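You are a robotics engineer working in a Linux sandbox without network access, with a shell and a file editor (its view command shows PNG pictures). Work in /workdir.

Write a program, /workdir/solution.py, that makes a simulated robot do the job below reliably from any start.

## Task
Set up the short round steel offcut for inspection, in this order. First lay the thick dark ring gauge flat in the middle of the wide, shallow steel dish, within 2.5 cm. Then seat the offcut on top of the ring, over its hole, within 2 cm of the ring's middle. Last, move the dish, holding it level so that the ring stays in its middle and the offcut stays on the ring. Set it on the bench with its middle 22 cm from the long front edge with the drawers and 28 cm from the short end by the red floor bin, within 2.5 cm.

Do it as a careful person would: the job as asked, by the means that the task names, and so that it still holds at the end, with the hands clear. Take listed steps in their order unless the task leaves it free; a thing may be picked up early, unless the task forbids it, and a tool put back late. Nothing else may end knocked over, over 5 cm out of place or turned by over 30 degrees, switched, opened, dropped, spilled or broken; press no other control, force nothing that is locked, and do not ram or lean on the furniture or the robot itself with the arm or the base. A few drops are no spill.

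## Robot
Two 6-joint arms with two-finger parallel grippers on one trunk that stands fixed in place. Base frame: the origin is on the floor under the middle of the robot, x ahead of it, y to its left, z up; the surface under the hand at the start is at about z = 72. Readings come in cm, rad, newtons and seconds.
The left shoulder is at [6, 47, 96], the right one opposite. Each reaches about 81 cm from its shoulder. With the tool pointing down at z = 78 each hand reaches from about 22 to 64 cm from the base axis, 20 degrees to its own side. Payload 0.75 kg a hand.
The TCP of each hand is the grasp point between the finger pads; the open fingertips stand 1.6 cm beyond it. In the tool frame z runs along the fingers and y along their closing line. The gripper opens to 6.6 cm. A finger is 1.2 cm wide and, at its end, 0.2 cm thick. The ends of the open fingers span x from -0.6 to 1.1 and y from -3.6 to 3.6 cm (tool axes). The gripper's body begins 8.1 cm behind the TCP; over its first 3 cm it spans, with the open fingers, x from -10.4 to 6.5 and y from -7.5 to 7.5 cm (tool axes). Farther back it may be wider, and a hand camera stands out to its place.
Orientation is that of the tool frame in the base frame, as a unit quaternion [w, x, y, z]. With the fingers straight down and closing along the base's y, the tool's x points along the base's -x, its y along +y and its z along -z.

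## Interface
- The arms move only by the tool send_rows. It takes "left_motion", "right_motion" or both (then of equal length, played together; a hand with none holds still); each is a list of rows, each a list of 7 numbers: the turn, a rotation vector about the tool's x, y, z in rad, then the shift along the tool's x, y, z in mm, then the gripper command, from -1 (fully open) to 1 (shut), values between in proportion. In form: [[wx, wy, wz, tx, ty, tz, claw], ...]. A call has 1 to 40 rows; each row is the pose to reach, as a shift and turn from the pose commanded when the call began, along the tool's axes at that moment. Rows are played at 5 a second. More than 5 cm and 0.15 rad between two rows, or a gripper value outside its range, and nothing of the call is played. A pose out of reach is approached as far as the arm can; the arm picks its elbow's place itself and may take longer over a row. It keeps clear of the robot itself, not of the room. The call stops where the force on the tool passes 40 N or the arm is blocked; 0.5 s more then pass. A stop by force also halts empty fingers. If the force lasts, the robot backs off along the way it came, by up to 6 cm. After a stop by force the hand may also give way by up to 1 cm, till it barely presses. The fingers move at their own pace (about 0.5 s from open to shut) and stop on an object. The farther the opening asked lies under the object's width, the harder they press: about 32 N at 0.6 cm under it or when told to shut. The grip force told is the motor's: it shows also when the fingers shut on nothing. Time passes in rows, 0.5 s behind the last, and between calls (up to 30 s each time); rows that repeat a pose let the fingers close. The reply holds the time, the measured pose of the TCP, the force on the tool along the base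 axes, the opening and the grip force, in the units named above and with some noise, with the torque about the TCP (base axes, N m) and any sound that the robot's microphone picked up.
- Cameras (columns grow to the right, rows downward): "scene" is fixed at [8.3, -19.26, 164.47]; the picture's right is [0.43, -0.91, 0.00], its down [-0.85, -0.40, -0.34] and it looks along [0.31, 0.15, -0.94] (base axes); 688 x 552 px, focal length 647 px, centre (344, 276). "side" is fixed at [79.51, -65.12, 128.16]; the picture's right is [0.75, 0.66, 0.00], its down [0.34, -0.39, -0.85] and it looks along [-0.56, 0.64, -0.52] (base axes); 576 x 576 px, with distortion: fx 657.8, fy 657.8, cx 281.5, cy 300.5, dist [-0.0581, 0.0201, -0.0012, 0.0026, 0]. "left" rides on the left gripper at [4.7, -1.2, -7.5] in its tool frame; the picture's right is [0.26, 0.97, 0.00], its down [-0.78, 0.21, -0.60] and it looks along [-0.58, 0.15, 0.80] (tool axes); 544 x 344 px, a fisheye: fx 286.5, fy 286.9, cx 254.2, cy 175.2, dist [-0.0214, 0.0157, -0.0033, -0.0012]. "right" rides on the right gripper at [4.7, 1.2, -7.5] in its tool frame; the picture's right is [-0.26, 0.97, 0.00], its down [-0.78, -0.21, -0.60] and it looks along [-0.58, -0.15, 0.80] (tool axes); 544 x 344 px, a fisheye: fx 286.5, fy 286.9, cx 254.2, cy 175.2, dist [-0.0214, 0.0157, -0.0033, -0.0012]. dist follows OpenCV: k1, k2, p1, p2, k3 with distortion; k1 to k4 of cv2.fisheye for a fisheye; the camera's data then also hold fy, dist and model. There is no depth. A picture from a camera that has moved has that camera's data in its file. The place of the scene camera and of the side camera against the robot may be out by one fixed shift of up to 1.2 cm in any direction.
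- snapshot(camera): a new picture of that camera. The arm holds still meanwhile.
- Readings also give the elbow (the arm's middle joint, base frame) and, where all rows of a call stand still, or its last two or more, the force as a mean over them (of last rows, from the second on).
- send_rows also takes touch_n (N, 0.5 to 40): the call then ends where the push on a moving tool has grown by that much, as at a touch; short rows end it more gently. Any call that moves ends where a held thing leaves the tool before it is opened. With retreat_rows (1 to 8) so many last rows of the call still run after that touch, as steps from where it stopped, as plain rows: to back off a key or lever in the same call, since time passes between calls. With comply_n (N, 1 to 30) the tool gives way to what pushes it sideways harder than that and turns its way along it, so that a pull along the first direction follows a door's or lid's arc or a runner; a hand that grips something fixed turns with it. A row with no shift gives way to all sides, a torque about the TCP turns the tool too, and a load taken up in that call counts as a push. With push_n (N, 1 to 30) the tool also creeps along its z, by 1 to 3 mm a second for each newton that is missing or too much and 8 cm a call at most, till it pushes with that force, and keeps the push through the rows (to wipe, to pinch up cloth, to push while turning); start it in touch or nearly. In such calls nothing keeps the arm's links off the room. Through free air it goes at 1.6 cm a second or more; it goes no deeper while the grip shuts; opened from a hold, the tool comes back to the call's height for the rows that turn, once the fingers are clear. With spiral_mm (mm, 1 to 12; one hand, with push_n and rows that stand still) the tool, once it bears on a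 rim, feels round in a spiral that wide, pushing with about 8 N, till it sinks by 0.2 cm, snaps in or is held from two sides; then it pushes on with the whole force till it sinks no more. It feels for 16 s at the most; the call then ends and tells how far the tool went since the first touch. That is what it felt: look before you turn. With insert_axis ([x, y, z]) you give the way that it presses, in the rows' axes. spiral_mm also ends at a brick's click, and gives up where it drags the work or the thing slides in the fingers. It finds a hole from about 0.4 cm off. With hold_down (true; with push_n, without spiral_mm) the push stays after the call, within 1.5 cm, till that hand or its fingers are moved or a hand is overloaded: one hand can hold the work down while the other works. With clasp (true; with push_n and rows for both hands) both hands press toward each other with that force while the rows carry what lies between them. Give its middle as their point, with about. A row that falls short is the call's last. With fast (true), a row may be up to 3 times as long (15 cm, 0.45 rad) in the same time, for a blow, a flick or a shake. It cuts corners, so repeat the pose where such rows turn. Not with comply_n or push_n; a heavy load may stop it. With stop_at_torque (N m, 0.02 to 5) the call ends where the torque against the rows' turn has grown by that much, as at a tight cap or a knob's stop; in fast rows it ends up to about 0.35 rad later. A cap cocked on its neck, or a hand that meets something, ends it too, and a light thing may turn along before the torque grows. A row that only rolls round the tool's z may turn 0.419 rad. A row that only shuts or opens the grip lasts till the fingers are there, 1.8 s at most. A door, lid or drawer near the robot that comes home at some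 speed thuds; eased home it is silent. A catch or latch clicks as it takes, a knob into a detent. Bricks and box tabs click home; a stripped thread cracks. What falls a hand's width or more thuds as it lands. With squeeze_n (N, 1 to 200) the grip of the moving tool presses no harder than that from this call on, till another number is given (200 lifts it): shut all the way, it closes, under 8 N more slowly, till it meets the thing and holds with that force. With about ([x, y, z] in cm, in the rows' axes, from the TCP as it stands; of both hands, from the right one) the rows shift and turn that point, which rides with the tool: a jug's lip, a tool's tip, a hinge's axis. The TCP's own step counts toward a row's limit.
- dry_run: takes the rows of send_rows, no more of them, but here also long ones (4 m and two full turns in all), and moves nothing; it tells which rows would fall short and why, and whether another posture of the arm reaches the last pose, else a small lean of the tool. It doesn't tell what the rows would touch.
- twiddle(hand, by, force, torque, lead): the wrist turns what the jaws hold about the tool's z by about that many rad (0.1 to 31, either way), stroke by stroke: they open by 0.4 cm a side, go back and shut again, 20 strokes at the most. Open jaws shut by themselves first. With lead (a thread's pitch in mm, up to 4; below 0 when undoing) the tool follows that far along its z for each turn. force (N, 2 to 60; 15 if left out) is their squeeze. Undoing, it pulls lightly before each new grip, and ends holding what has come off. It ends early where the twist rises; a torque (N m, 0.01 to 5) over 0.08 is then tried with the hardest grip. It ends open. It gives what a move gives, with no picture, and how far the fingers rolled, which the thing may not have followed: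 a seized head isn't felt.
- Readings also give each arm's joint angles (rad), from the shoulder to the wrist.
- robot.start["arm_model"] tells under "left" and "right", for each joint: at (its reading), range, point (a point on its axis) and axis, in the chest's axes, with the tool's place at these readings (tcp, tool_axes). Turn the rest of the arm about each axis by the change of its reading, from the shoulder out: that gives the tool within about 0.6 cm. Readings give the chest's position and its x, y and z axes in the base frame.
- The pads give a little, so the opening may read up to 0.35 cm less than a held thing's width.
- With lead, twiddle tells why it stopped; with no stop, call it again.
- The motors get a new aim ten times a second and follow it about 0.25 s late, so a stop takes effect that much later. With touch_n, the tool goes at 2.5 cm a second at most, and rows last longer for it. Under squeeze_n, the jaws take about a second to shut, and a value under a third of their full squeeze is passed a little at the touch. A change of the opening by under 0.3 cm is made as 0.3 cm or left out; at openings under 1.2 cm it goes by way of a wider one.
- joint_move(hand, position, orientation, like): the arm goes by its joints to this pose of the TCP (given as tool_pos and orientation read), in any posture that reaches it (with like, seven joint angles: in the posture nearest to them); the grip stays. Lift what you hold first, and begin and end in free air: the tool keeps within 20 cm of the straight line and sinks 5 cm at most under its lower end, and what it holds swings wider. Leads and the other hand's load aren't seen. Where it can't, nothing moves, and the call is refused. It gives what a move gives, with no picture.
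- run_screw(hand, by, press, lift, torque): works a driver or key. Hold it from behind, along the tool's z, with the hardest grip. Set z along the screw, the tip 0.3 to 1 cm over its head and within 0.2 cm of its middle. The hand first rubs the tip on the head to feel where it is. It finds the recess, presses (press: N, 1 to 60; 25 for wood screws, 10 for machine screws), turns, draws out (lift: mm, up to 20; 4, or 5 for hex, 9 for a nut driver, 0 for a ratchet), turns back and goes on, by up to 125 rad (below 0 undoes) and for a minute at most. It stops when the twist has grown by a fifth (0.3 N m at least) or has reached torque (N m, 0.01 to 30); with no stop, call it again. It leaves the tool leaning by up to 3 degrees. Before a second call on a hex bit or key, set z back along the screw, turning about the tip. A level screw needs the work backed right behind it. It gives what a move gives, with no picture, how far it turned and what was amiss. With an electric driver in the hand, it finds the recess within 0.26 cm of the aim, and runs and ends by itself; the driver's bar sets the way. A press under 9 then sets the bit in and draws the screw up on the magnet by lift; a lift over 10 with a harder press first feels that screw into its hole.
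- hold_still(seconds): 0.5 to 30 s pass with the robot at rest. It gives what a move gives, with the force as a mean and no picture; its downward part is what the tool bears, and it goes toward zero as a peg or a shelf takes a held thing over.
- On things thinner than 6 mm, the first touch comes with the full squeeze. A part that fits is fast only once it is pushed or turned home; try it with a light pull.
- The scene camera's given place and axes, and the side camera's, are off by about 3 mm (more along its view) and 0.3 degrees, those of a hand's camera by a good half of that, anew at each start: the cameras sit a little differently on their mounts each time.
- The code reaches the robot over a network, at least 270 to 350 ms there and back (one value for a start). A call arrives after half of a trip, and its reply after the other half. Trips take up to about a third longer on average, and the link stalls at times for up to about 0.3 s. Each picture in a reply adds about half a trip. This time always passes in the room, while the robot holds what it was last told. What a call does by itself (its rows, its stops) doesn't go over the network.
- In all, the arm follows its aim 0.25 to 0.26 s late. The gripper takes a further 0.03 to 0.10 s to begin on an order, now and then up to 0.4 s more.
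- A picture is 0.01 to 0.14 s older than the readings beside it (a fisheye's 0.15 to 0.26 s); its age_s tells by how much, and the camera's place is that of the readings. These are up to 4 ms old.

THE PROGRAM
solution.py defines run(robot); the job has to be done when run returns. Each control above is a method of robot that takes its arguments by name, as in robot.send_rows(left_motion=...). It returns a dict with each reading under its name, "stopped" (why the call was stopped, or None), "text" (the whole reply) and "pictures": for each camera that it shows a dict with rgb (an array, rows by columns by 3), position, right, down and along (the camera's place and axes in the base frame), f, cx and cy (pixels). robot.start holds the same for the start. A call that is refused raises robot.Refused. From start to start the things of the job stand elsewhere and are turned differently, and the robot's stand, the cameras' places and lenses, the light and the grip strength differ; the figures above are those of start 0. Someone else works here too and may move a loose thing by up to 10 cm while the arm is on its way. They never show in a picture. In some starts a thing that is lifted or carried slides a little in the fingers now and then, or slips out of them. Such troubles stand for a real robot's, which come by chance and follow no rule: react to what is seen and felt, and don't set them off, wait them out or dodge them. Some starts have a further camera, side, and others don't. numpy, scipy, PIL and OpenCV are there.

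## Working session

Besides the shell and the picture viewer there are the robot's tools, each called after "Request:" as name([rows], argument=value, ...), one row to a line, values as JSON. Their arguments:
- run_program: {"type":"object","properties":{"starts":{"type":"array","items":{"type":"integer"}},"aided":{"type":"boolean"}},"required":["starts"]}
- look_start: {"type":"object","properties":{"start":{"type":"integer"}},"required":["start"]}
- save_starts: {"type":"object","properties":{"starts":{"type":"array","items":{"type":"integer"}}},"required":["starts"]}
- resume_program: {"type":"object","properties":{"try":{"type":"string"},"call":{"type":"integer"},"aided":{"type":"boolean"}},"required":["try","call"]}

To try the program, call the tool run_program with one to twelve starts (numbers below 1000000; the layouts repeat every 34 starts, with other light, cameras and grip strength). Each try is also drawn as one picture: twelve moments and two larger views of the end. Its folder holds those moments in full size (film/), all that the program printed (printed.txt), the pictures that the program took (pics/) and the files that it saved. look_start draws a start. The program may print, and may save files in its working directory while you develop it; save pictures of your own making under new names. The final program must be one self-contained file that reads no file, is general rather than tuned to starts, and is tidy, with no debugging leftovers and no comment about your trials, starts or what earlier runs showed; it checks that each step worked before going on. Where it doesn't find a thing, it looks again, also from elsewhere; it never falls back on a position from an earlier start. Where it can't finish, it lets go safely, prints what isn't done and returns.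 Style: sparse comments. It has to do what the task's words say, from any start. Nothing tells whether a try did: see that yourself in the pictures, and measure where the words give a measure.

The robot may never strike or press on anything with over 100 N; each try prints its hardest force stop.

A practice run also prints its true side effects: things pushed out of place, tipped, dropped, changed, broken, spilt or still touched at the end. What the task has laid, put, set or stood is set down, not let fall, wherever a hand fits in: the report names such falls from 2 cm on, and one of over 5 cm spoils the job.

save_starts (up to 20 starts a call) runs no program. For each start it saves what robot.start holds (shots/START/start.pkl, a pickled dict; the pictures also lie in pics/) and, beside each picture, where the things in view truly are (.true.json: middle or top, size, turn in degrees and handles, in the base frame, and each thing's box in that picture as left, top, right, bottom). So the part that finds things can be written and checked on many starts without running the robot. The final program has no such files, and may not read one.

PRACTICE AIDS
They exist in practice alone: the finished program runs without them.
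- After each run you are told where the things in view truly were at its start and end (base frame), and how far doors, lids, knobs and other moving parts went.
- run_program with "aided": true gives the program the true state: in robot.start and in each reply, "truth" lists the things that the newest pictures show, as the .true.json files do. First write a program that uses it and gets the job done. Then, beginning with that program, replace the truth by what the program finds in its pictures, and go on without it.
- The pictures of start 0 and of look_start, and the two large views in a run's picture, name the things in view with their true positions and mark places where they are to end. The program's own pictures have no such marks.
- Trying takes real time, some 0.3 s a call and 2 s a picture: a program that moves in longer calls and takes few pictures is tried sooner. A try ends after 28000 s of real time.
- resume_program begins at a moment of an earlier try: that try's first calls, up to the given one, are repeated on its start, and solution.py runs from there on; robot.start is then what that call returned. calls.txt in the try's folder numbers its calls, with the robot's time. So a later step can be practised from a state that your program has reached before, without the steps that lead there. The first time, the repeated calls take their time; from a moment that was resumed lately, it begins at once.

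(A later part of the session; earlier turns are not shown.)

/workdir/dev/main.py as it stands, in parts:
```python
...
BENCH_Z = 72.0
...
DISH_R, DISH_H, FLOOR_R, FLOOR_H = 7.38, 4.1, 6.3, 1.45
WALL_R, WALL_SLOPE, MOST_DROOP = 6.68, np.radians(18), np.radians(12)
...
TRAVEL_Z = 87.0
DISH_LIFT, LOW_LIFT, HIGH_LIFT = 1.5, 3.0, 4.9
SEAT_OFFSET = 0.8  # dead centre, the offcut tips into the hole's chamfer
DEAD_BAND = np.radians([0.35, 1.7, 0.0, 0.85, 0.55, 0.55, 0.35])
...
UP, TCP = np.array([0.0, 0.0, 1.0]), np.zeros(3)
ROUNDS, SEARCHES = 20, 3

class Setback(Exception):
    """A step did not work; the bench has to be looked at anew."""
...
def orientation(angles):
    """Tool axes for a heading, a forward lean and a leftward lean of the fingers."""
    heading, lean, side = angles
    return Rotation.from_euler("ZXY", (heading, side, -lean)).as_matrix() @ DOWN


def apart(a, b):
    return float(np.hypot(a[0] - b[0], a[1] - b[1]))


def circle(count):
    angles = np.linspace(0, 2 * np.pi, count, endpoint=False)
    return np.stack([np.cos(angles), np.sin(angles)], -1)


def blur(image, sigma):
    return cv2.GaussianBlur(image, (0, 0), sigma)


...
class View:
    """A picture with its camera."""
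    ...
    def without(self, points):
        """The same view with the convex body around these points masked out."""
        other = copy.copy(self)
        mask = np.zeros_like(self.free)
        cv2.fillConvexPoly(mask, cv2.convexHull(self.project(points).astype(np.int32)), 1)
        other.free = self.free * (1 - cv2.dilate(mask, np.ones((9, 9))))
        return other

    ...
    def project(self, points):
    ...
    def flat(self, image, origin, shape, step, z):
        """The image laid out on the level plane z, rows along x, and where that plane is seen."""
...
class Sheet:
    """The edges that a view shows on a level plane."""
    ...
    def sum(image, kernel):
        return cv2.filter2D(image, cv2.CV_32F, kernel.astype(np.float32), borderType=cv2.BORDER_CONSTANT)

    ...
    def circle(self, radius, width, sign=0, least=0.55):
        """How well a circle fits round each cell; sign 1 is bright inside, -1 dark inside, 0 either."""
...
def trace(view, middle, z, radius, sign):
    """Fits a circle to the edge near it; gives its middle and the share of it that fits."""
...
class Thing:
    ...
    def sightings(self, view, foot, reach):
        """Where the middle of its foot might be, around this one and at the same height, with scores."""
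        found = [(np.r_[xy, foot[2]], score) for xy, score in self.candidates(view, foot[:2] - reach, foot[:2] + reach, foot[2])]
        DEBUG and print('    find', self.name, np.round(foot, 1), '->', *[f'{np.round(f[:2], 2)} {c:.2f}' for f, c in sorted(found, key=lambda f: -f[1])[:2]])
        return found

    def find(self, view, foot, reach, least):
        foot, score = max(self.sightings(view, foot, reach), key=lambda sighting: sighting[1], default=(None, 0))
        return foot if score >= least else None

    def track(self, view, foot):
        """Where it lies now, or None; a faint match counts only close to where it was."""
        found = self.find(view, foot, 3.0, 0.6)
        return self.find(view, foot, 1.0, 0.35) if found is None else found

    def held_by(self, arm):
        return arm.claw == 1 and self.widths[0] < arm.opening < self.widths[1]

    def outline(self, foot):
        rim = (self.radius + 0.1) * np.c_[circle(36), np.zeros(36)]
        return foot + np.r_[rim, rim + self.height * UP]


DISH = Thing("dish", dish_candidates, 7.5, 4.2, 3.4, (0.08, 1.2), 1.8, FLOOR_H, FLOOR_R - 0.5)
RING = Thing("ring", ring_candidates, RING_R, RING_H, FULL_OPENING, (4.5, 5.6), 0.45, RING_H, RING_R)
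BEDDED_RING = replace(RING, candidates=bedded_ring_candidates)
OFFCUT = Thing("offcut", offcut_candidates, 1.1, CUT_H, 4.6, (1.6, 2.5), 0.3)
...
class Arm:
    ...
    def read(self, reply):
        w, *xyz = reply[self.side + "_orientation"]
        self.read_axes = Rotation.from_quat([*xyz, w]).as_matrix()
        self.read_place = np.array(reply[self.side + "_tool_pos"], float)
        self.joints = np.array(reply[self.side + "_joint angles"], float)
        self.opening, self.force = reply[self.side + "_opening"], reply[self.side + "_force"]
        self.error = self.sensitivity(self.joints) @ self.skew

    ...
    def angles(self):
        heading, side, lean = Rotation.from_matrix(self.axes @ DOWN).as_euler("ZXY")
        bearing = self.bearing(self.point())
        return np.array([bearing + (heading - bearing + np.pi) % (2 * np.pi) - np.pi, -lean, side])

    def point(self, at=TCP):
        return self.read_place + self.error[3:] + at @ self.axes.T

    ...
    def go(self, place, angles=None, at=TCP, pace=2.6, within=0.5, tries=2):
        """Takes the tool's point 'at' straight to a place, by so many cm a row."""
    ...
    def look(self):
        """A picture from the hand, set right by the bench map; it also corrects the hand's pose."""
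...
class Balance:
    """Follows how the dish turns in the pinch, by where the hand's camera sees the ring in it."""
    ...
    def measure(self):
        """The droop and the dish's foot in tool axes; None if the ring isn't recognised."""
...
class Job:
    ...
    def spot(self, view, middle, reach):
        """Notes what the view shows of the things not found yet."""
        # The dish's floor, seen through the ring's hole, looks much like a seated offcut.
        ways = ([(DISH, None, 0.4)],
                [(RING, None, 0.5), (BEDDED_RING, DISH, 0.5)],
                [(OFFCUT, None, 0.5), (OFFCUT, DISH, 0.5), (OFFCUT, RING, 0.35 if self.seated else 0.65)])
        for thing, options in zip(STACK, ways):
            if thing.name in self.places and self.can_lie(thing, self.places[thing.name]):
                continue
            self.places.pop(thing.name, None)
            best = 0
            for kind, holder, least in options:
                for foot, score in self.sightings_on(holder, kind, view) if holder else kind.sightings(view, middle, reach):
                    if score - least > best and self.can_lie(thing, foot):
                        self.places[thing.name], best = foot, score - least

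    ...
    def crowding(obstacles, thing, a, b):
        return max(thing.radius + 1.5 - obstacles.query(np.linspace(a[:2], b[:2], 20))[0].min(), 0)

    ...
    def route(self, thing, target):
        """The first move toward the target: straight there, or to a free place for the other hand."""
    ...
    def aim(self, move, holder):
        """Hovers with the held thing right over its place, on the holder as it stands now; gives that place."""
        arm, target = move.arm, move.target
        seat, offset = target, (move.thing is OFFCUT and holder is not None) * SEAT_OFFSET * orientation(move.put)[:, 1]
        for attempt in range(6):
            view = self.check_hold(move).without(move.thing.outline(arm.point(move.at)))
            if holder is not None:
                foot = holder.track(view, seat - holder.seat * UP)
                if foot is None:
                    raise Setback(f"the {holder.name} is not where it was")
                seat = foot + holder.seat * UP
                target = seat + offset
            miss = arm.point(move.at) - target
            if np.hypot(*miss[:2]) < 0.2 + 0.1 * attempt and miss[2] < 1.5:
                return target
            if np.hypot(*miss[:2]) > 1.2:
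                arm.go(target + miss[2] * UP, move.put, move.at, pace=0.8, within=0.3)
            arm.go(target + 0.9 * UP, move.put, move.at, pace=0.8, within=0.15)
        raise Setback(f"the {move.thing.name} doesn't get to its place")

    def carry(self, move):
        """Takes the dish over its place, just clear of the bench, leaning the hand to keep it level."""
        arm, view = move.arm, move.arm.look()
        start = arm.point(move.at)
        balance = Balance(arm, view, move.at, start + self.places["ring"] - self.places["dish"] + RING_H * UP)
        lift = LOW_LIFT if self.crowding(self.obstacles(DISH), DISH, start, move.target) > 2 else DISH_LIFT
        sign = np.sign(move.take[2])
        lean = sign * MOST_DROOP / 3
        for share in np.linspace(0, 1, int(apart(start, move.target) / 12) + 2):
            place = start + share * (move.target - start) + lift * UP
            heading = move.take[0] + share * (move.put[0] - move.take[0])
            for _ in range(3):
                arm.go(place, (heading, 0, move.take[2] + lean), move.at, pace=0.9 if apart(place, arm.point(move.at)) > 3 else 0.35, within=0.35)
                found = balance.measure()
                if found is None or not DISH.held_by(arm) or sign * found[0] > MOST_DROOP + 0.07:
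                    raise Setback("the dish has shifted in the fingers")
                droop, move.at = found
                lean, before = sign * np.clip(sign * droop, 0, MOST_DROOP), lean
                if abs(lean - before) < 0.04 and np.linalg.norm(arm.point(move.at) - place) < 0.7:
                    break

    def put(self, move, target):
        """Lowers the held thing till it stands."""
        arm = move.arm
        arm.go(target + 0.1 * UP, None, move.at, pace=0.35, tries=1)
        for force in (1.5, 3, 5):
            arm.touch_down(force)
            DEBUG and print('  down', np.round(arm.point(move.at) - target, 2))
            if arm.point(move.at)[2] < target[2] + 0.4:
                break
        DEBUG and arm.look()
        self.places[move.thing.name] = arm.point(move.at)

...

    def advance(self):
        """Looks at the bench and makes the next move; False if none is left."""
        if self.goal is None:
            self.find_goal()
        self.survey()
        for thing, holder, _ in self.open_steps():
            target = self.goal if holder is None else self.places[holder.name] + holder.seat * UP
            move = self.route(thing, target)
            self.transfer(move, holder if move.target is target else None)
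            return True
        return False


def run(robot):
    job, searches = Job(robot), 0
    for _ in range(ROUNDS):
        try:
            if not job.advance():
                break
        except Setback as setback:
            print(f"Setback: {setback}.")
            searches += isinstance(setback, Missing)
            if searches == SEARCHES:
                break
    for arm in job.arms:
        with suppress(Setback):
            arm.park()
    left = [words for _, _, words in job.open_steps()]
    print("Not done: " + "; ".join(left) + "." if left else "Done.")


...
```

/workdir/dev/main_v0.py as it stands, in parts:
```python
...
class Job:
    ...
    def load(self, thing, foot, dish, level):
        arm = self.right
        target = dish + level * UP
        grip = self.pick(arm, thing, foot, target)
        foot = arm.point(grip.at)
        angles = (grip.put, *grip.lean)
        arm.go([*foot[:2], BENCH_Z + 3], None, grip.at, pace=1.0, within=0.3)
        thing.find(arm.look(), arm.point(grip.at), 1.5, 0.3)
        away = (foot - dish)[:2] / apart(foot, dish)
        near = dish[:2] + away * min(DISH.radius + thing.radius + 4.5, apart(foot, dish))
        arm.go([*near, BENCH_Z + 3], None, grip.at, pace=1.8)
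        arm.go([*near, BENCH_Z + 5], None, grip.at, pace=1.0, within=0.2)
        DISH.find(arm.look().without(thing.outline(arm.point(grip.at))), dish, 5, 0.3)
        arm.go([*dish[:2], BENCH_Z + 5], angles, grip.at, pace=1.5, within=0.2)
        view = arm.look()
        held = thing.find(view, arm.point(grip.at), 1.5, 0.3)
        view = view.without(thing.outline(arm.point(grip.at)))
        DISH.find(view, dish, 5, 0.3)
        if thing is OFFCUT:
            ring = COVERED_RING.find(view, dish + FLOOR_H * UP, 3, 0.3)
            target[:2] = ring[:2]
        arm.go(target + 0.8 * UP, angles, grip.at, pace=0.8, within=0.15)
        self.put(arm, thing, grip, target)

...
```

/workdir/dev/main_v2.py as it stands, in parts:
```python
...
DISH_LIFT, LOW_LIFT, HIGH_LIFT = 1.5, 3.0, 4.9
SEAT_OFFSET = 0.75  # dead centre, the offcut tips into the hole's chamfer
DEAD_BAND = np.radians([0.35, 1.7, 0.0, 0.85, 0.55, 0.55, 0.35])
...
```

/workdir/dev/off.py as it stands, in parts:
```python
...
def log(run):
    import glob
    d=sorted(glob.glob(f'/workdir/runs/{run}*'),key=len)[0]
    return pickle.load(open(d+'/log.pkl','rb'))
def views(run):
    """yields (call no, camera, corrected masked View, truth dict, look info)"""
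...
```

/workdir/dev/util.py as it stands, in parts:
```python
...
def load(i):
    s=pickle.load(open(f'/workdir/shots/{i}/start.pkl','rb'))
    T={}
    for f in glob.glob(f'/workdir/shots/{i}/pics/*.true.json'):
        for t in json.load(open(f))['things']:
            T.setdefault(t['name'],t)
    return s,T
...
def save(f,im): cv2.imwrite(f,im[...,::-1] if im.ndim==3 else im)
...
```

View /tmp/lying.png

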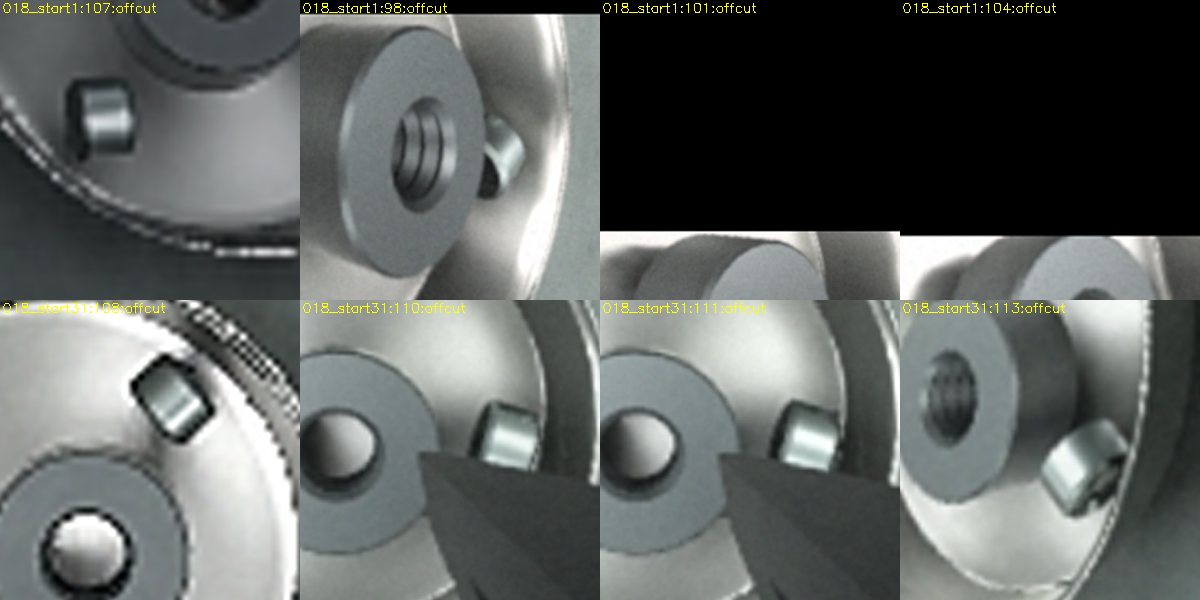

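```bash
cd /workdir/dev; ls ../runs | cut -d_ -f1 | uniq -c | tail -12; grep -h "^route.* dish" ../runs/01[5-8]_start*/dbg.txt | sort | uniq | cut -c1-110 | awk 'NR%1==0' | head -70; cat seat.py
```

```text
      1 010
      1 011
      1 012
      3 013
      1 014
      4 015
      6 016
     12 017
     12 018
      1 019
      4 020
      4 021
route left dish [31.  8. 72.] [40. 17. 72.] [[-12, 0, -18], [-11, 0, -18]] 0.3
route left dish [32.  8. 72.] [41. 16. 72.] [[-12, 0, -18], [-26, 0, -18]] 0.5
route left dish [32.  8. 72.] [42. 16. 72.] [[-26, 0, -18], [-26, 0, -18]] 0.2
route left dish [33.  9. 72.] [42. 17. 72.] [[-25, 0, -18], [-24, 0, -18]] 0.4
route left dish [35.  2. 72.] [45. 12. 72.] [[17, 0, -18], [-12, 0, -18]] 5.5
route left dish [35.  8. 72.] [45. 13. 72.] [[-8, 0, -18], [-26, 0, -18]] 2.3
route left dish [35. -3. 72.] [47. 12. 72.] [[30, 0, -18], [20, 0, -18]] 2.7
route left dish [37.  8. 72.] [41. 18. 72.] [[8, 0, -18], [5, 0, -18]] 0.5
route left dish [39.  2. 72.] [47. 12. 72.] [[-24, 0, -18], [-25, 0, -18]] 0.2
route left dish [46.  6. 72.] [45. 13. 72.] [[-90, 0, 18], [-86, 0, 18]] 0.8
route left dish [47.  5. 72.] [45. 13. 72.] [[-91, 0, 18], [-86, 0, 18]] 2.0
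route left dish [48.  4. 72.] [45. 13. 72.] [[-1, 0, -18], [-26, 0, -18]] 1.0
route left dish [48.  4. 72.] [45. 13. 72.] [[-91, 0, 18], [-86, 0, 18]] 1.0
route left dish [49.  3. 72.] [45. 13. 72.] [[-106, 0, 18], [-101, 0, 18]] 1.0
route left dish [49.  3. 72.] [45. 13. 72.] [[-106, 0, 18], [-101, 0, 18]] 2.2
route right dish [ 30. -38.  72.] [35. 13. 72.] [[-10, 0, 18], [-26, 0, 18]] 1.6
route right dish [ 31. -25.  72.] [42.  6. 72.] [[-3, 0, 18], [-19, 0, 18]] 1.1
route right dish [ 31. -34.  72.] [41. 11. 72.] [[12, 0, 18], [-31, 0, 18]] 3.5
route right dish [ 31. -42.  72.] [32.  8. 72.] [[-3, 0, 18], [4, 0, 18]] 8.3
route right dish [ 32. -26.  72.] [37.  8. 72.] [[9, 0, 18], [1, 0, 18]] 7.0
route right dish [ 32. -28.  72.] [39.  2. 72.] [[21, 0, 18], [11, 0, 18]] 5.9
route right dish [ 33. -13.  72.] [32.  8. 72.] [[7, 0, 18], [5, 0, 18]] 5.4
route right dish [ 33. -34.  72.] [37.  8. 72.] [[11, 0, 18], [1, 0, 18]] 9.2
route right dish [ 34. -34.  72.] [37.  8. 72.] [[9, 0, 18], [1, 0, 18]] 0.4
route right dish [ 35. -34.  72.] [40. 13. 72.] [[-20, 0, 18], [-30, 0, 18]] 3.0
route right dish [ 37. -27.  72.] [37. 13. 72.] [[-12, 0, 18], [-27, 0, 18]] 4.5
route right dish [ 37. -36.  72.] [41. 11. 72.] [[-25, 0, 18], [-31, 0, 18]] 1.9
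route right dish [ 38. -34.  72.] [31.  8. 72.] [[7, 0, 18], [6, 0, 18]] 5.8
route right dish [ 40. -42.  72.] [46. 13. 72.] [[-36, 0, 18], [-34, 0, 18]] 8.6
route right dish [ 41. -30.  72.] [40. 13. 72.] [[-20, 0, 18], [-30, 0, 18]] 3.4
route right dish [ 41. -38.  72.] [42.  8. 72.] [[-15, 0, 18], [-18, 0, 18]] 5.2
route right dish [ 41. -43.  72.] [41.  9. 72.] [[-9, 0, 18], [-17, 0, 18]] 4.1
route right dish [ 41. -43.  72.] [41.  9. 72.] [[-9, 0, 18], [-17, 0, 18]] 5.2
route right dish [ 41. -54.  72.] [37.  6. 72.] [[4, 0, 18], [0, 0, 18]] 4.4
route right dish [ 42. -14.  72.] [42.  8. 72.] [[-18, 0, 18], [-18, 0, 18]] 3.7
route right dish [ 42. -14.  72.] [42.  8. 72.] [[-18, 0, 18], [-18, 0, 18]] 5.4
route right dish [ 42. -26.  72.] [42.  8. 72.] [[-14, 0, 18], [-18, 0, 18]] 5.3
route right dish [ 42. -42.  72.] [35.  8. 72.] [[-7, 0, 18], [2, 0, 18]] 6.8
route right dish [ 42. -42.  72.] [49.  2. 72.] [[-22, 0, 18], [-27, 0, 18]] 9.1
route right dish [ 43. -43.  72.] [36.  8. 72.] [[-9, 0, 18], [-13, 0, 18]] 4.9
route right dish [ 43. -44.  72.] [40. 12. 72.] [[-26, 0, 18], [-30, 0, 18]] 6.4
route right dish [ 44. -34.  72.] [35.  2. 72.] [[3, 0, 18], [14, 0, 18]] 8.2
route right dish [ 44. -47.  72.] [40.  7. 72.] [[-1, 0, 18], [-2, 0, 18]] 1.5
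route right dish [ 44. -47.  72.] [40.  7. 72.] [[-31, 0, 18], [-32, 0, 18]] 1.6
route right dish [ 46. -32.  72.] [42.  7. 72.] [[-10, 0, 18], [-18, 0, 18]] 2.1
route right dish [ 48. -37.  72.] [40. 12. 72.] [[-32, 0, 18], [-30, 0, 18]] 6.2
route right dish [ 48. -46.  72.] [36. 13. 72.] [[-29, 0, 18], [-27, 0, 18]] 3.8
route right dish [ 50. -39.  72.] [31.  8. 72.] [[-20, 0, 18], [-10, 0, 18]] 6.2
route right dish [ 50. -40.  72.] [41. 11. 72.] [[-21, 0, 18], [-31, 0, 18]] 4.7
route right dish [ 51. -27.  72.] [41. 13. 72.] [[-21, 0, 18], [-31, 0, 18]] 5.6
route right dish [ 51. -31.  72.] [42. 13. 72.] [[-25, 0, 18], [-31, 0, 18]] 6.5
route right dish [ 55. -25.  72.] [45.  8. 72.] [[-51, 0, 18], [-36, 0, 18]] 5.7
import glob,re,ast,collections
rows=collections.defaultdict(list)
for f in sorted(glob.glob('/workdir/runs/*/dbg.txt')):
    T={}
    for l in open(f):
        m=re.match(r"  \[\d+ \w+\] (\{.*\})",l)
        if not m: continue
        try: new=ast.literal_eval(m[1])
        except Exception: continue
        T.update(new)
        if len(T)==3 and 'offcut' in new:
            o,g,d=T['offcut'],T['gauge'],T['dish']
            r=((o[0][0]-g[0][0])**2+(o[0][1]-g[0][1])**2)**.5; dz=o[0][2]-g[0][2]
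            if r<1.3 and dz<2.05 and d[1]<=1 and g[1]<=1: rows[round(r,1)].append((o[1],round(dz,1),f.split('/')[-2]))
for r in sorted(rows):
    c=collections.Counter(t for t,_,_ in rows[r]); print(r,len(rows[r]),sorted(c.items()))
    big={(n,t,z) for t,z,n in rows[r] if t>12}
    if big: print('    ',sorted(big)[:14])
```

```bash
cd /workdir/dev; cat > hole.py <<'EOF'
import sys,glob,off,numpy as np,main as M,pickle
from multiprocessing import Pool
def one(d):
    run=d.split('/')[-1]; rows=[]; T={}
    try: V=off.views(run)
    except Exception as e: return []
    for n,cam,v,t,info in V:
        T.update(t)
        if not all(k in T for k in('gauge','dish','offcut')) or 'gauge' not in t: continue
        g,d_,o=(np.array(T[k]['centre']) for k in('gauge','dish','offcut'))
        if abs(g[2]-74.6)>0.15 or M.apart(g,d_)>3: continue
        if info is not None and (not info['sure']): continue
        foot=np.r_[g[:2],73.45]
        ring=M.BEDDED_RING.find(v,foot,2.5,0.4)
        if ring is None: continue
        on=M.apart(g,o)<2 and abs(o[2]-76.5)<0.4
        if not on and M.apart(g,o)<3 and o[2]>76: continue
        if info is not None and on and info['opening']<2.6 and info['opening']>1.5: continue
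        top=ring+M.RING_H*M.UP
        sh=[M.trace(v,ring[:2],top[2],M.HOLE_R,s)[1] for s in(-1,0)]
        s=M.Sheet(v,ring[:2]-4,ring[:2]+4,top[2]); c=s.circle(M.HOLE_R,0.25,-1); i=np.rint((ring[:2]-s.origin)/s.step).astype(int); k=max(int(0.15/s.step),1)
        cs=c[i[0]-k:i[0]+k+1,i[1]-k:i[1]+k+1].max()
        sc=max([c for f,c in M.OFFCUT.sightings(v,top,2.53) if M.apart(f,top)<2.53],default=0)
        dist=np.linalg.norm(v.place-top); steep=(v.place[2]-top[2])/dist
        rows.append((run,n,cam,on,T['offcut'].get('tilt'),round(sh[0],2),round(sh[1],2),round(float(cs),2),round(sc,2),round(dist),round(steep,2)))
    return rows
if __name__=='__main__':
    ds=[d for d in sorted(glob.glob('/workdir/runs/01[3-8]_start*'))]
    with Pool(4) as p: R=sum(p.map(one,ds),[])
    pickle.dump(R,open('/tmp/hole.pkl','wb')); print(len(R))
EOF
nproc; time python3 hole.py
```

```text
2
372
real	0m39.879s
user	1m9.033s
sys	0m3.945s
```

```bash
cd /workdir/dev; python3 - <<'EOF'
import pickle,numpy as np
R=pickle.load(open('/tmp/hole.pkl','rb'))
np.set_printoptions(linewidth=200,precision=2,suppress=True)
for cam in('scene','hand'):
  for on in(False,True):
    r=[x for x in R if (x[2]=='scene')==(cam=='scene') and x[3]==on]
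    print(cam,'on' if on else 'empty',len(r))
    for name,i in(('trace-1',5),('trace0',6),('circle',7),('offcut',8)):
        print('   ',name,np.percentile([x[i] for x in r],[0,3,10,25,50,75,90,97,100]))
print([x for x in R if x[3] and x[8]<0.6 and x[2]=='scene'])
print([x for x in R if not x[3] and x[8]>0.33 and x[2]=='scene'][:20])
EOF
```

```text
scene empty 62
    trace-1 [0.5  0.55 0.71 0.77 0.79 0.93 0.97 0.98 0.98]
    trace0 [0.49 0.6  0.63 0.65 0.75 0.81 0.89 0.93 0.98]
    circle [0.03 0.19 0.23 0.51 0.83 0.92 0.95 0.98 0.99]
    offcut [0.06 0.08 0.08 0.1  0.11 0.14 0.35 0.4  0.5 ]
scene on 94
    trace-1 [0.48 0.52 0.54 0.58 0.62 0.64 0.67 0.68 0.71]
    trace0 [0.26 0.38 0.42 0.52 0.62 0.68 0.7  0.75 0.93]
    circle [0.   0.1  0.3  0.41 0.56 0.65 0.69 0.78 0.86]
    offcut [0.13 0.16 0.6  0.66 0.71 0.75 0.81 0.87 0.88]
hand empty 64
    trace-1 [0.   0.07 0.4  0.48 0.55 0.61 0.73 0.78 0.97]
    trace0 [0.   0.29 0.42 0.49 0.56 0.63 0.75 0.78 0.97]
    circle [0.   0.   0.73 0.8  0.86 0.89 0.92 0.99 0.99]
    offcut [0.   0.07 0.08 0.09 0.11 0.15 0.18 0.21 0.36]
hand on 152
    trace-1 [0.03 0.08 0.18 0.33 0.46 0.59 0.66 0.7  0.77]
    trace0 [0.08 0.15 0.23 0.35 0.5  0.61 0.66 0.71 0.84]
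    circle [0.   0.   0.02 0.3  0.46 0.68 0.78 0.83 0.97]
    offcut [0.08 0.16 0.28 0.41 0.55 0.65 0.76 0.81 0.91]
[('013_start0', 149, 'scene', np.True_, 55, np.float64(0.67), np.float64(0.66), 0.61, np.float64(0.16), 100, np.float64(0.89)), ('013_start0', 163, 'scene', np.True_, 55, np.float64(0.63), np.float64(0.6), 0.61, np.float64(0.16), 100, np.float64(0.89)), ('013_start0', 177, 'scene', np.True_, 55, np.float64(0.68), np.float64(0.61), 0.62, np.float64(0.16), 100, np.float64(0.89)), ('013_start0', 191, 'scene', np.True_, 55, np.float64(0.66), np.float64(0.62), 0.63, np.float64(0.13), 100, np.float64(0.89)), ('016_start10', 104, 'scene', np.True_, 0, np.float64(0.6), np.float64(0.88), 0.04, np.float64(0.59), 116, np.float64(0.93)), ('017_start12', 73, 'scene', np.True_, 0, np.float64(0.59), np.float64(0.93), 0.0, np.float64(0.59), 108, np.float64(0.92)), ('017_start16', 191, 'scene', np.True_, 0, np.float64(0.66), np.float64(0.64), 0.18, np.float64(0.58), 96, np.float64(0.94)), ('017_start19', 103, 'scene', np.True_, 0, np.float64(0.63), np.float64(0.5), 0.46, np.float64(0.59), 93, np.float64(0.98)), ('017_start27', 148, 'scene', np.True_, 0, np.float64(0.71), np.float64(0.71), 0.86, np.float64(0.58), 106, np.float64(0.86)), ('018_start16', 78, 'scene', np.True_, 0, np.float64(0.63), np.float64(0.42), 0.31, np.float64(0.59), 96, np.float64(0.94))]
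[('015_start5', 44, 'scene', False, 0, np.float64(0.54), np.float64(0.82), 0.18, np.float64(0.5), 137, np.float64(0.98)), ('016_start4', 57, 'scene', False, 0, np.float64(0.94), np.float64(0.79), 0.23, np.float64(0.41), 98, np.float64(0.98)), ('016_start5', 53, 'scene', False, 0, np.float64(0.75), np.float64(0.67), 0.03, np.float64(0.4), 137, np.float64(0.98)), ('018_start31', 49, 'scene', False, 0, np.float64(0.93), np.float64(0.74), 0.19, np.float64(0.37), 98, np.float64(0.99)), ('018_start31', 108, 'scene', False, 90, np.float64(0.98), np.float64(0.79), 0.23, np.float64(0.36), 98, np.float64(0.99)), ('018_start31', 143, 'scene', False, 90, np.float64(0.98), np.float64(0.8), 0.26, np.float64(0.34), 98, np.float64(0.99)), ('018_start31', 176, 'scene', False, 90, np.float64(0.98), np.float64(0.82), 0.24, np.float64(0.35), 98, np.float64(0.99)), ('018_start31', 183, 'scene', False, 90, np.float64(0.98), np.float64(0.8), 0.23, np.float64(0.36), 98, np.float64(0.99))]
```

```bash
cd /workdir/dev; cp main.py main_v4.py; python3 - <<'EOF'
s=open('main.py').read()
def rep(a,b):
    global s
    assert s.count(a)==1,(s.count(a),a)
    s=s.replace(a,b)
rep("DISH_LIFT, LOW_LIFT, HIGH_LIFT = 1.5, 3.0, 4.9","LANDING_LIFT, DISH_LIFT, LOW_LIFT, HIGH_LIFT = 0.6, 1.5, 3.0, 4.9")
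rep("SEAT_OFFSET = 0.8 ","SEAT_OFFSET = 0.75 ")
rep("3.4, (0.08, 1.2), 1.8, FLOOR_H","3.4, (0.08, 1.2), 1.65, FLOOR_H")
rep("ROUNDS, SEARCHES = 20, 3","ROUNDS, SEARCHES, RETRIES = 24, 3, 8")
rep("0.35 if self.seated else 0.65","0.45 if self.seated else 0.65")
rep("""        seat, offset = target, (move.thing is OFFCUT and holder is not None) * SEAT_OFFSET * orientation(move.put)[:, 1]
""","""        foot = None if holder is None else self.places[holder.name]
""")
rep("""                foot = holder.track(view, seat - holder.seat * UP)
                if foot is None:
                    raise Setback(f"the {holder.name} is not where it was")
                seat = foot + holder.seat * UP
                target = seat + offset
""","""                foot = holder.track(view, foot)
                if foot is None:
                    raise Setback(f"the {holder.name} is not where it was")
                target = move.target + foot - self.places[holder.name]
""")
rep("""        for share in np.linspace(0, 1, int(apart(start, move.target) / 12) + 2):
            place = start + share * (move.target - start) + lift * UP
            heading = move.take[0] + share * (move.put[0] - move.take[0])
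            for _ in range(3):
                arm.go(place, (heading, 0, move.take[2] + lean), move.at, pace=0.9 if apart(place, arm.point(move.at)) > 3 else 0.35, within=0.35)
                found = balance.measure()
                if found is None or not DISH.held_by(arm) or sign * found[0] > MOST_DROOP + 0.07:
                    raise Setback("the dish has shifted in the fingers")
                droop, move.at = found
                lean, before = sign * np.clip(sign * droop, 0, MOST_DROOP), lean
                if abs(lean - before) < 0.04 and np.linalg.norm(arm.point(move.at) - place) < 0.7:
                    break
""","""        try:
            for share in np.linspace(0, 1, int(apart(start, move.target) / 12) + 2):
                place = start + share * (move.target - start) + lift * UP
                heading = move.take[0] + share * (move.put[0] - move.take[0])
                for _ in range(3):
                    pace = 0.9 if apart(place, arm.point(at)) > 3 else 0.35
                    arm.go(place, (heading, 0, move.take[2] + lean), at, pace=pace, within=0.35)
                    found = balance.measure()
                    if found is None or not DISH.held_by(arm) or sign * found[0] > MOST_DROOP + 0.07:
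                        raise Setback("the dish has shifted in the fingers")
                    droop, at = found
                    lean, before = sign * np.clip(sign * droop, 0, MOST_DROOP), lean
                    if abs(lean - before) < 0.04 and np.linalg.norm(arm.point(at) - place) < 0.7:
                        break
        finally:
            foot = arm.point(at)
            arm.go([*foot[:2], min(foot[2], BENCH_Z + LANDING_LIFT)], None, at, pace=0.35, within=0.3, tries=1)
""")
rep("""        arm, view = move.arm, move.arm.look()
        start = arm.point(move.at)
        balance = Balance(arm, view, move.at, start""","""        arm, at, view = move.arm, move.at, move.arm.look()
        start = arm.point(at)
        balance = Balance(arm, view, at, start""")
rep("""        arm.go(target + 0.1 * UP, None, move.at, pace=0.35, tries=1)
""","""        arm.go(target + 0.1 * UP, (arm.angles[0], *move.put[1:]), move.at, pace=0.35, tries=1)
""")
rep("""    def advance(self):""","""    def uphill(self):
        \"\"\"The way from the dish's middle to where it will be pinched, from which it sags.\"\"\"
        heading, side = 0, 1
        with suppress(Setback):
            heading, _, side = self.route(DISH, self.goal).take
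        return -np.sign(side) * orientation((heading, 0, 0))[:, 1]

    def advance(self):""")
rep("""            move = self.route(thing, target)
""","""            if thing is OFFCUT:
                target += SEAT_OFFSET * self.uphill()
            move = self.route(thing, target)
""")
rep("""    job, searches = Job(robot), 0
    for _ in range(ROUNDS):
        try:
            if not job.advance():
                break
        except Setback as setback:
            print(f"Setback: {setback}.")
            searches += isinstance(setback, Missing)
            if searches == SEARCHES:
                break
""","""    job, setbacks = Job(robot), []
    for _ in range(ROUNDS):
        try:
            if not job.advance():
                break
            setbacks.clear()
        except Setback as setback:
            print(f"Setback: {setback}.")
            setbacks.append(setback)
            if len(setbacks) == RETRIES or sum(isinstance(s, Missing) for s in setbacks) == SEARCHES:
                break
""")
open('main.py','w').write(s)
EOF
grep -h "^Setback\|^Retry\|slipped\|shifted" ../runs/01[3-8]_start*/dbg.txt | sort | uniq -c | sort -rn | head -20; cat grip.py; cat brief.py
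```

```text
     18 Setback: the offcut is not where it was.
      5 Setback: the dish has shifted in the fingers.
      5 Looking again: the dish has shifted in the fingers.
      3 Setback: the offcut can't be found.
      1 Setback: the ring is not where it was.
import pickle,sys,glob
for p in sys.argv[1:]:
  for d in sorted(glob.glob(f'/workdir/runs/{p}_*'),key=lambda d:int(d.split('start')[1])):
    L=pickle.load(open(d+'/log.pkl','rb'))
    g=[round(o[s+'_grip_force']) for n,k,o in L if o and n=='send_rows' for s in('left','right') if 0.1<o[s+'_opening']<0.8 and o[s+'_grip_force']>5]
    dr=[]
    for l in open(d+'/dbg.txt'):
        if l.startswith('    droop'): w=l.replace('[',' ').replace(']',' ').split(); dr.append('%d'%(float(w[1])))
        if l.startswith('route') and 'dish' in l: dr.append('|'+l.split()[1][0])
        if l.startswith(('Setback','Looking')): dr.append('<'+l.split(':')[1].strip()[4:18]+'>')
    print(d.split('/')[-1], (min(g),max(g)) if g else None, *dr[:30])
import sys,glob,re
for d in sorted(glob.glob(f'/workdir/runs/{sys.argv[1]}_*'),key=lambda d:int(d.split('start')[1])):
    print('==',d.split('/')[-1]); dr=[]
    for l in open(d+'/dbg.txt'):
        if l.startswith('    droop'): w=l.replace('[',' ').replace(']',' ').split(); dr.append('%d/%s'%(float(w[1]),w[4][1:])); continue
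        if l.startswith(('route','Look','RESULT','Not','Trace')) :
            if dr: print('     droop',' '.join(dr)); dr=[]
            print('  ',re.sub(r'\s+',' ',l)[:125])
```

```bash
cd /workdir/dev; cat > corridor.py <<'EOF'
import off,main as M,numpy as np,cv2,glob,pickle
from PIL import Image
ims=[]
for d in sorted(glob.glob('/workdir/runs/01[5-8]_start*'),key=lambda d:int(d.split('start')[1])):
    run=d.split('/')[-1]
    L=off.log(run); start=L[0][2]
    class R: pass
    R.start=start
    # find the survey before the first dish route
    lines=open(d+'/dbg.txt').read().split('\n'); k=[i for i,l in enumerate(lines) if l.startswith('route') and ' dish ' in l]
    if not k: continue
    k=k[0]; places={a:np.array(b) for a,b in eval(lines[k-1].split('survey')[1]).items()}
    n=[int(l.split('[')[1].split()[0]) for l in lines[:k] if l.startswith('  [') and 'scene' in l][-1]
    import re
    tgt=np.array([float(x) for x in re.findall(r'\[([^\[\]]*)\]',lines[k])[1].split()])
    o=[o for name,kw,o in L if name not in('start','look','follow')][n-1]
    scene=v=M.View(o['pictures']['scene'])
    for t in M.STACK: scene=scene.without(t.outline(places[t.name]))
    step=0.4
    plain, seen = scene.flat(scene.plain, M.BENCH_LOW, tuple(((M.BENCH_HIGH - M.BENCH_LOW + (8, 0)) / step).astype(int)), step, 73)
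    busy = cv2.morphologyEx((seen & (plain < 0.5)).astype(np.uint8), cv2.MORPH_OPEN, np.ones((4, 4)))
    cl=M.BENCH_LOW+step*np.argwhere(busy)
    c=M.Job.crowding(M.cKDTree(cl),M.DISH,places['dish'],tgt)
    print(run,round(c,1),end='; ')
    if c>2:
        im=v.rgb.astype('u1').copy()
        path=np.linspace(places['dish'][:2],tgt[:2],20); near=cl[M.cKDTree(path).query(cl)[0]<7]
        for p in v.project(np.c_[near,np.full(len(near),73)]): im[int(p[1])%552,int(p[0])%688]=(255,0,0)
        a,b=v.project(np.array([places['dish'],tgt])).astype(int); cv2.line(im,tuple(a),tuple(b),(0,255,0),1); cv2.putText(im,run,(5,20),0,0.7,(255,255,0),2)
        ims.append(cv2.resize(im,None,fx=0.7,fy=0.7,interpolation=cv2.INTER_AREA))
ims=ims[:9]
while len(ims)%3: ims.append(0*ims[0])
Image.fromarray(np.vstack([np.hstack(ims[i:i+3]) for i in range(0,len(ims),3)])).save('/tmp/corr.png')
EOF
python3 corridor.py
```

```text
015_start0 0; 018_start1 0; 018_start2 2.0; 015_start3 1.1; 016_start4 0; 015_start4 1.6; 016_start5 1.8; 015_start5 1.8; 016_start6 7.1; 016_start8 0; 016_start9 8.3; 016_start10 6.2; 017_start11 7.4; 017_start12 8.9; 017_start15 0; 017_start16 8.9; 018_start16 8.9; 017_start17 7.1; 017_start18 5.2; 017_start19 8.6; 017_start20 8.2; 017_start21 0.7; 017_start22 0; 017_start23 0; 018_start24 4.8; 018_start25 4.3; 018_start26 6.0; 017_start27 0.9; 018_start28 5.9; 018_start29 2.7; 018_start30 0; 018_start31 8.8; 018_start32 0; 018_start33 5.4; 
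```

View /tmp/corr.png

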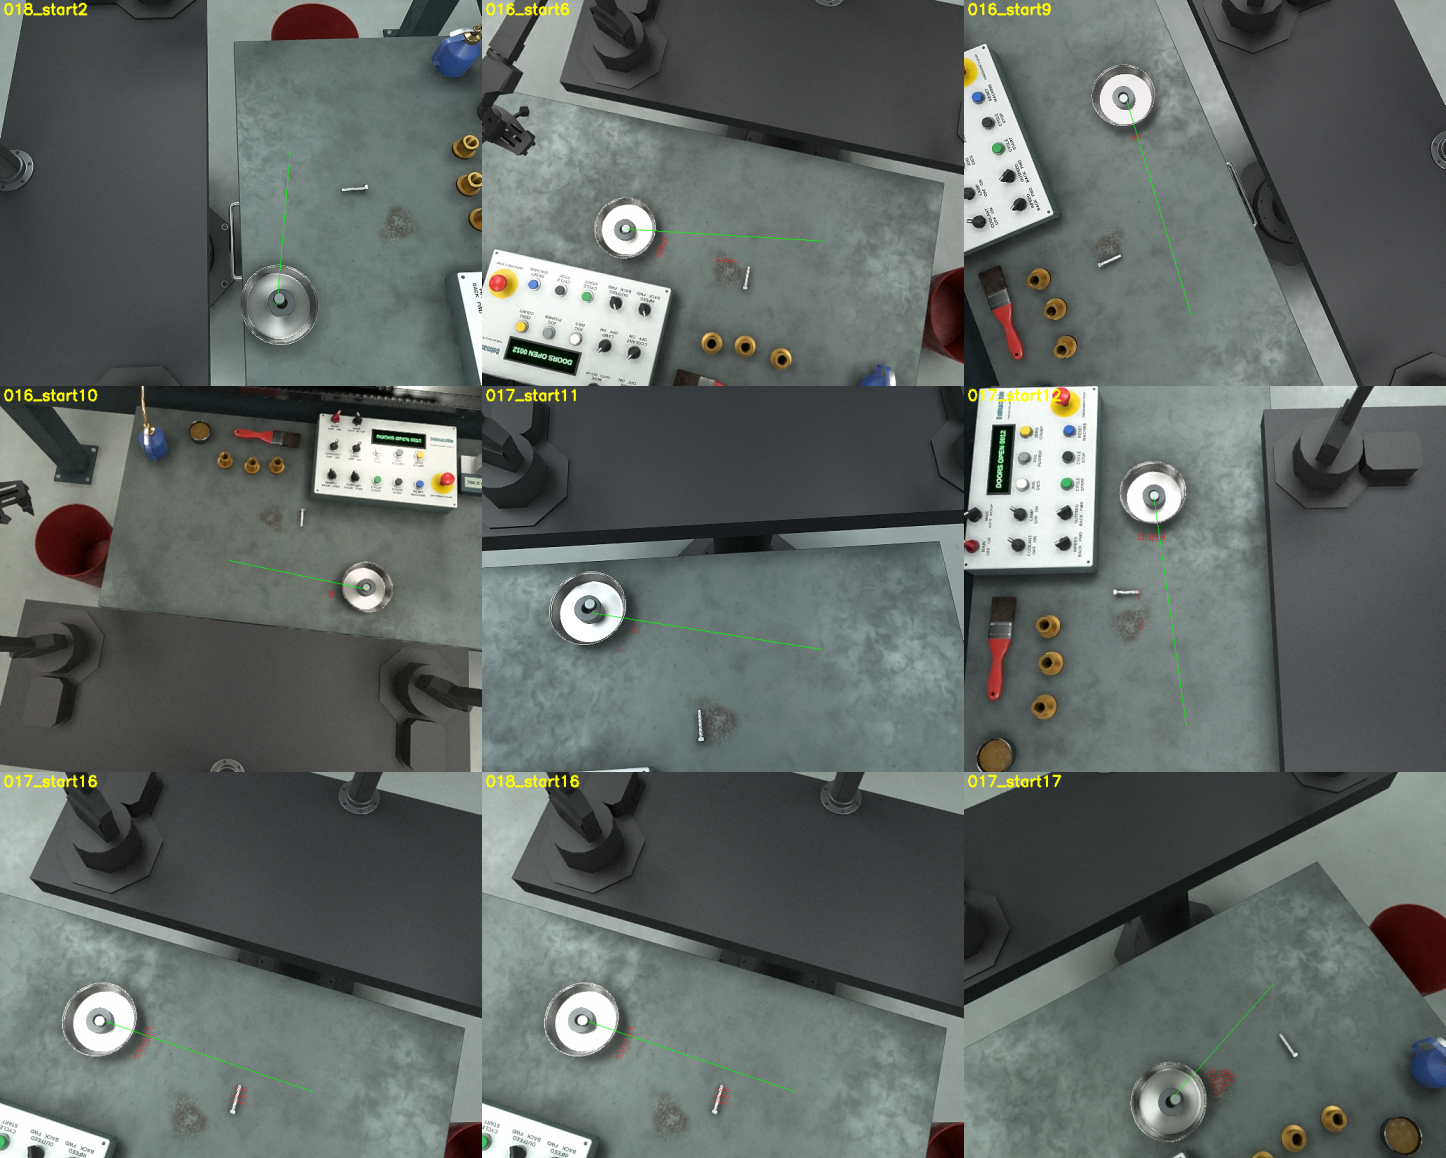

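```bash
cd /workdir/dev; python3 - <<'EOF'
s=open('corridor.py').read()
s=s.replace("""    plain, seen = scene.flat(scene.plain,""","""    slope=np.hypot(*np.gradient(M.blur(v.grey,1.0))); sharp=1-cv2.dilate((slope>TH).astype('f4'),np.ones((5,5)))
    plain, seen = scene.flat(sharp,""").replace("ims=[]\n","ims=[]; import sys; TH=float(sys.argv[1])\n",1)
s=s.replace("    if c>2:","    if c>2 or run in sys.argv[2:]:").replace("near=cl[M.cKDTree(path).query(cl)[0]<7]","near=cl")
open('corridor2.py','w').write(s)
EOF
python3 corridor2.py 0.08 016_start6 016_start10
```

```text
015_start0 0; 018_start1 0; 018_start2 1.3; 015_start3 0.5; 016_start4 0; 015_start4 0; 016_start5 1.2; 015_start5 1.2; 016_start6 1.4; 016_start8 0; 016_start9 0; 016_start10 0; 017_start11 0; 017_start12 2.6; 017_start15 0; 017_start16 5.1; 018_start16 4.7; 017_start17 0.6; 017_start18 5.1; 017_start19 0; 017_start20 0; 017_start21 0.7; 017_start22 0; 017_start23 0; 018_start24 0; 018_start25 0; 018_start26 0; 017_start27 0; 018_start28 1.4; 018_start29 0; 018_start30 0; 018_start31 0; 018_start32 0; 018_start33 0.7; 
```

View /tmp/corr.png

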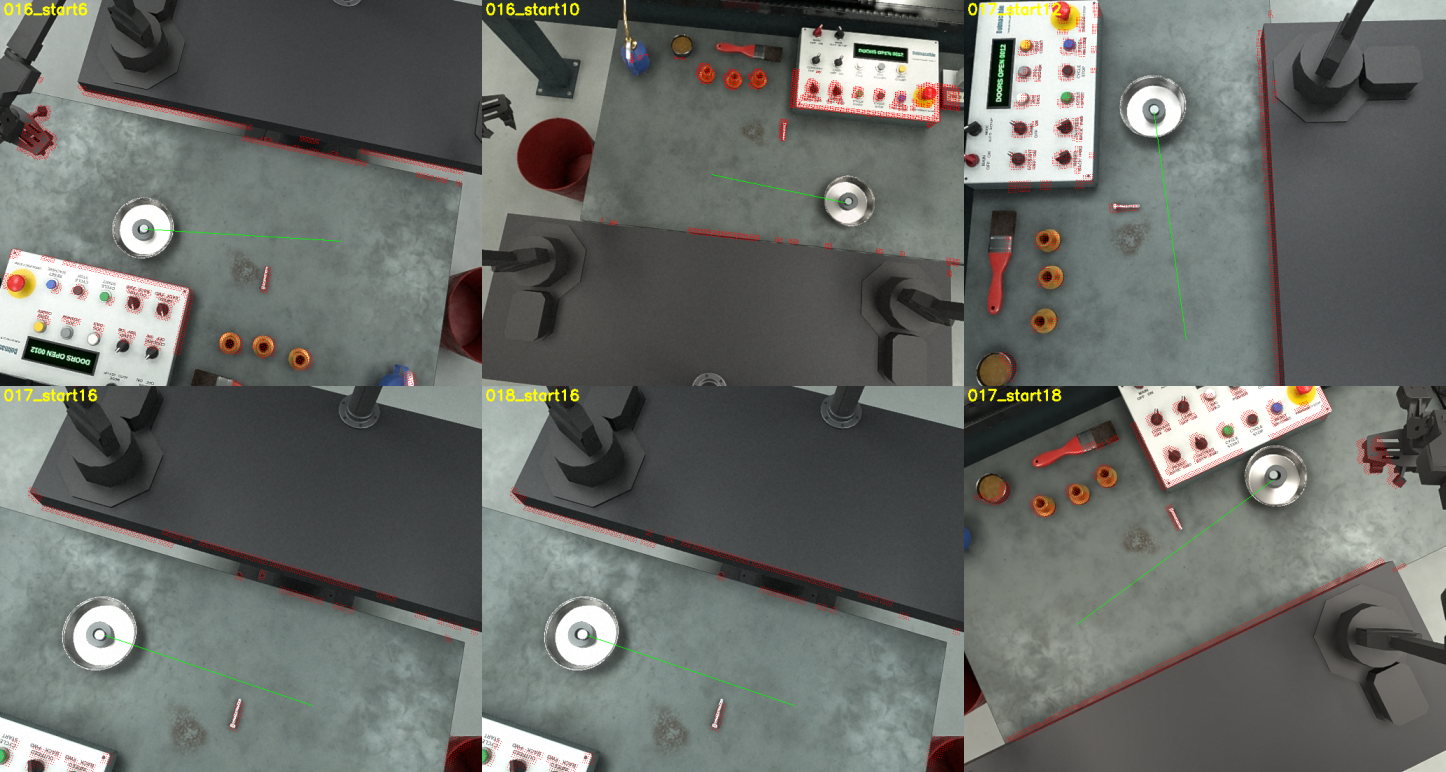

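```bash
cd /workdir/dev; python3 corridor2.py 0.06 016_start6 016_start10
```

```text
015_start0 0; 018_start1 0; 018_start2 1.7; 015_start3 0.5; 016_start4 0; 015_start4 0.2; 016_start5 1.2; 015_start5 1.2; 016_start6 1.4; 016_start8 0; 016_start9 0; 016_start10 0; 017_start11 0; 017_start12 3.0; 017_start15 0; 017_start16 5.1; 018_start16 5.1; 017_start17 4.7; 017_start18 5.1; 017_start19 0; 017_start20 0; 017_start21 0.7; 017_start22 0; 017_start23 0; 018_start24 0; 018_start25 0; 018_start26 0; 017_start27 0; 018_start28 1.4; 018_start29 0; 018_start30 0; 018_start31 0; 018_start32 0; 018_start33 1.2; 
```

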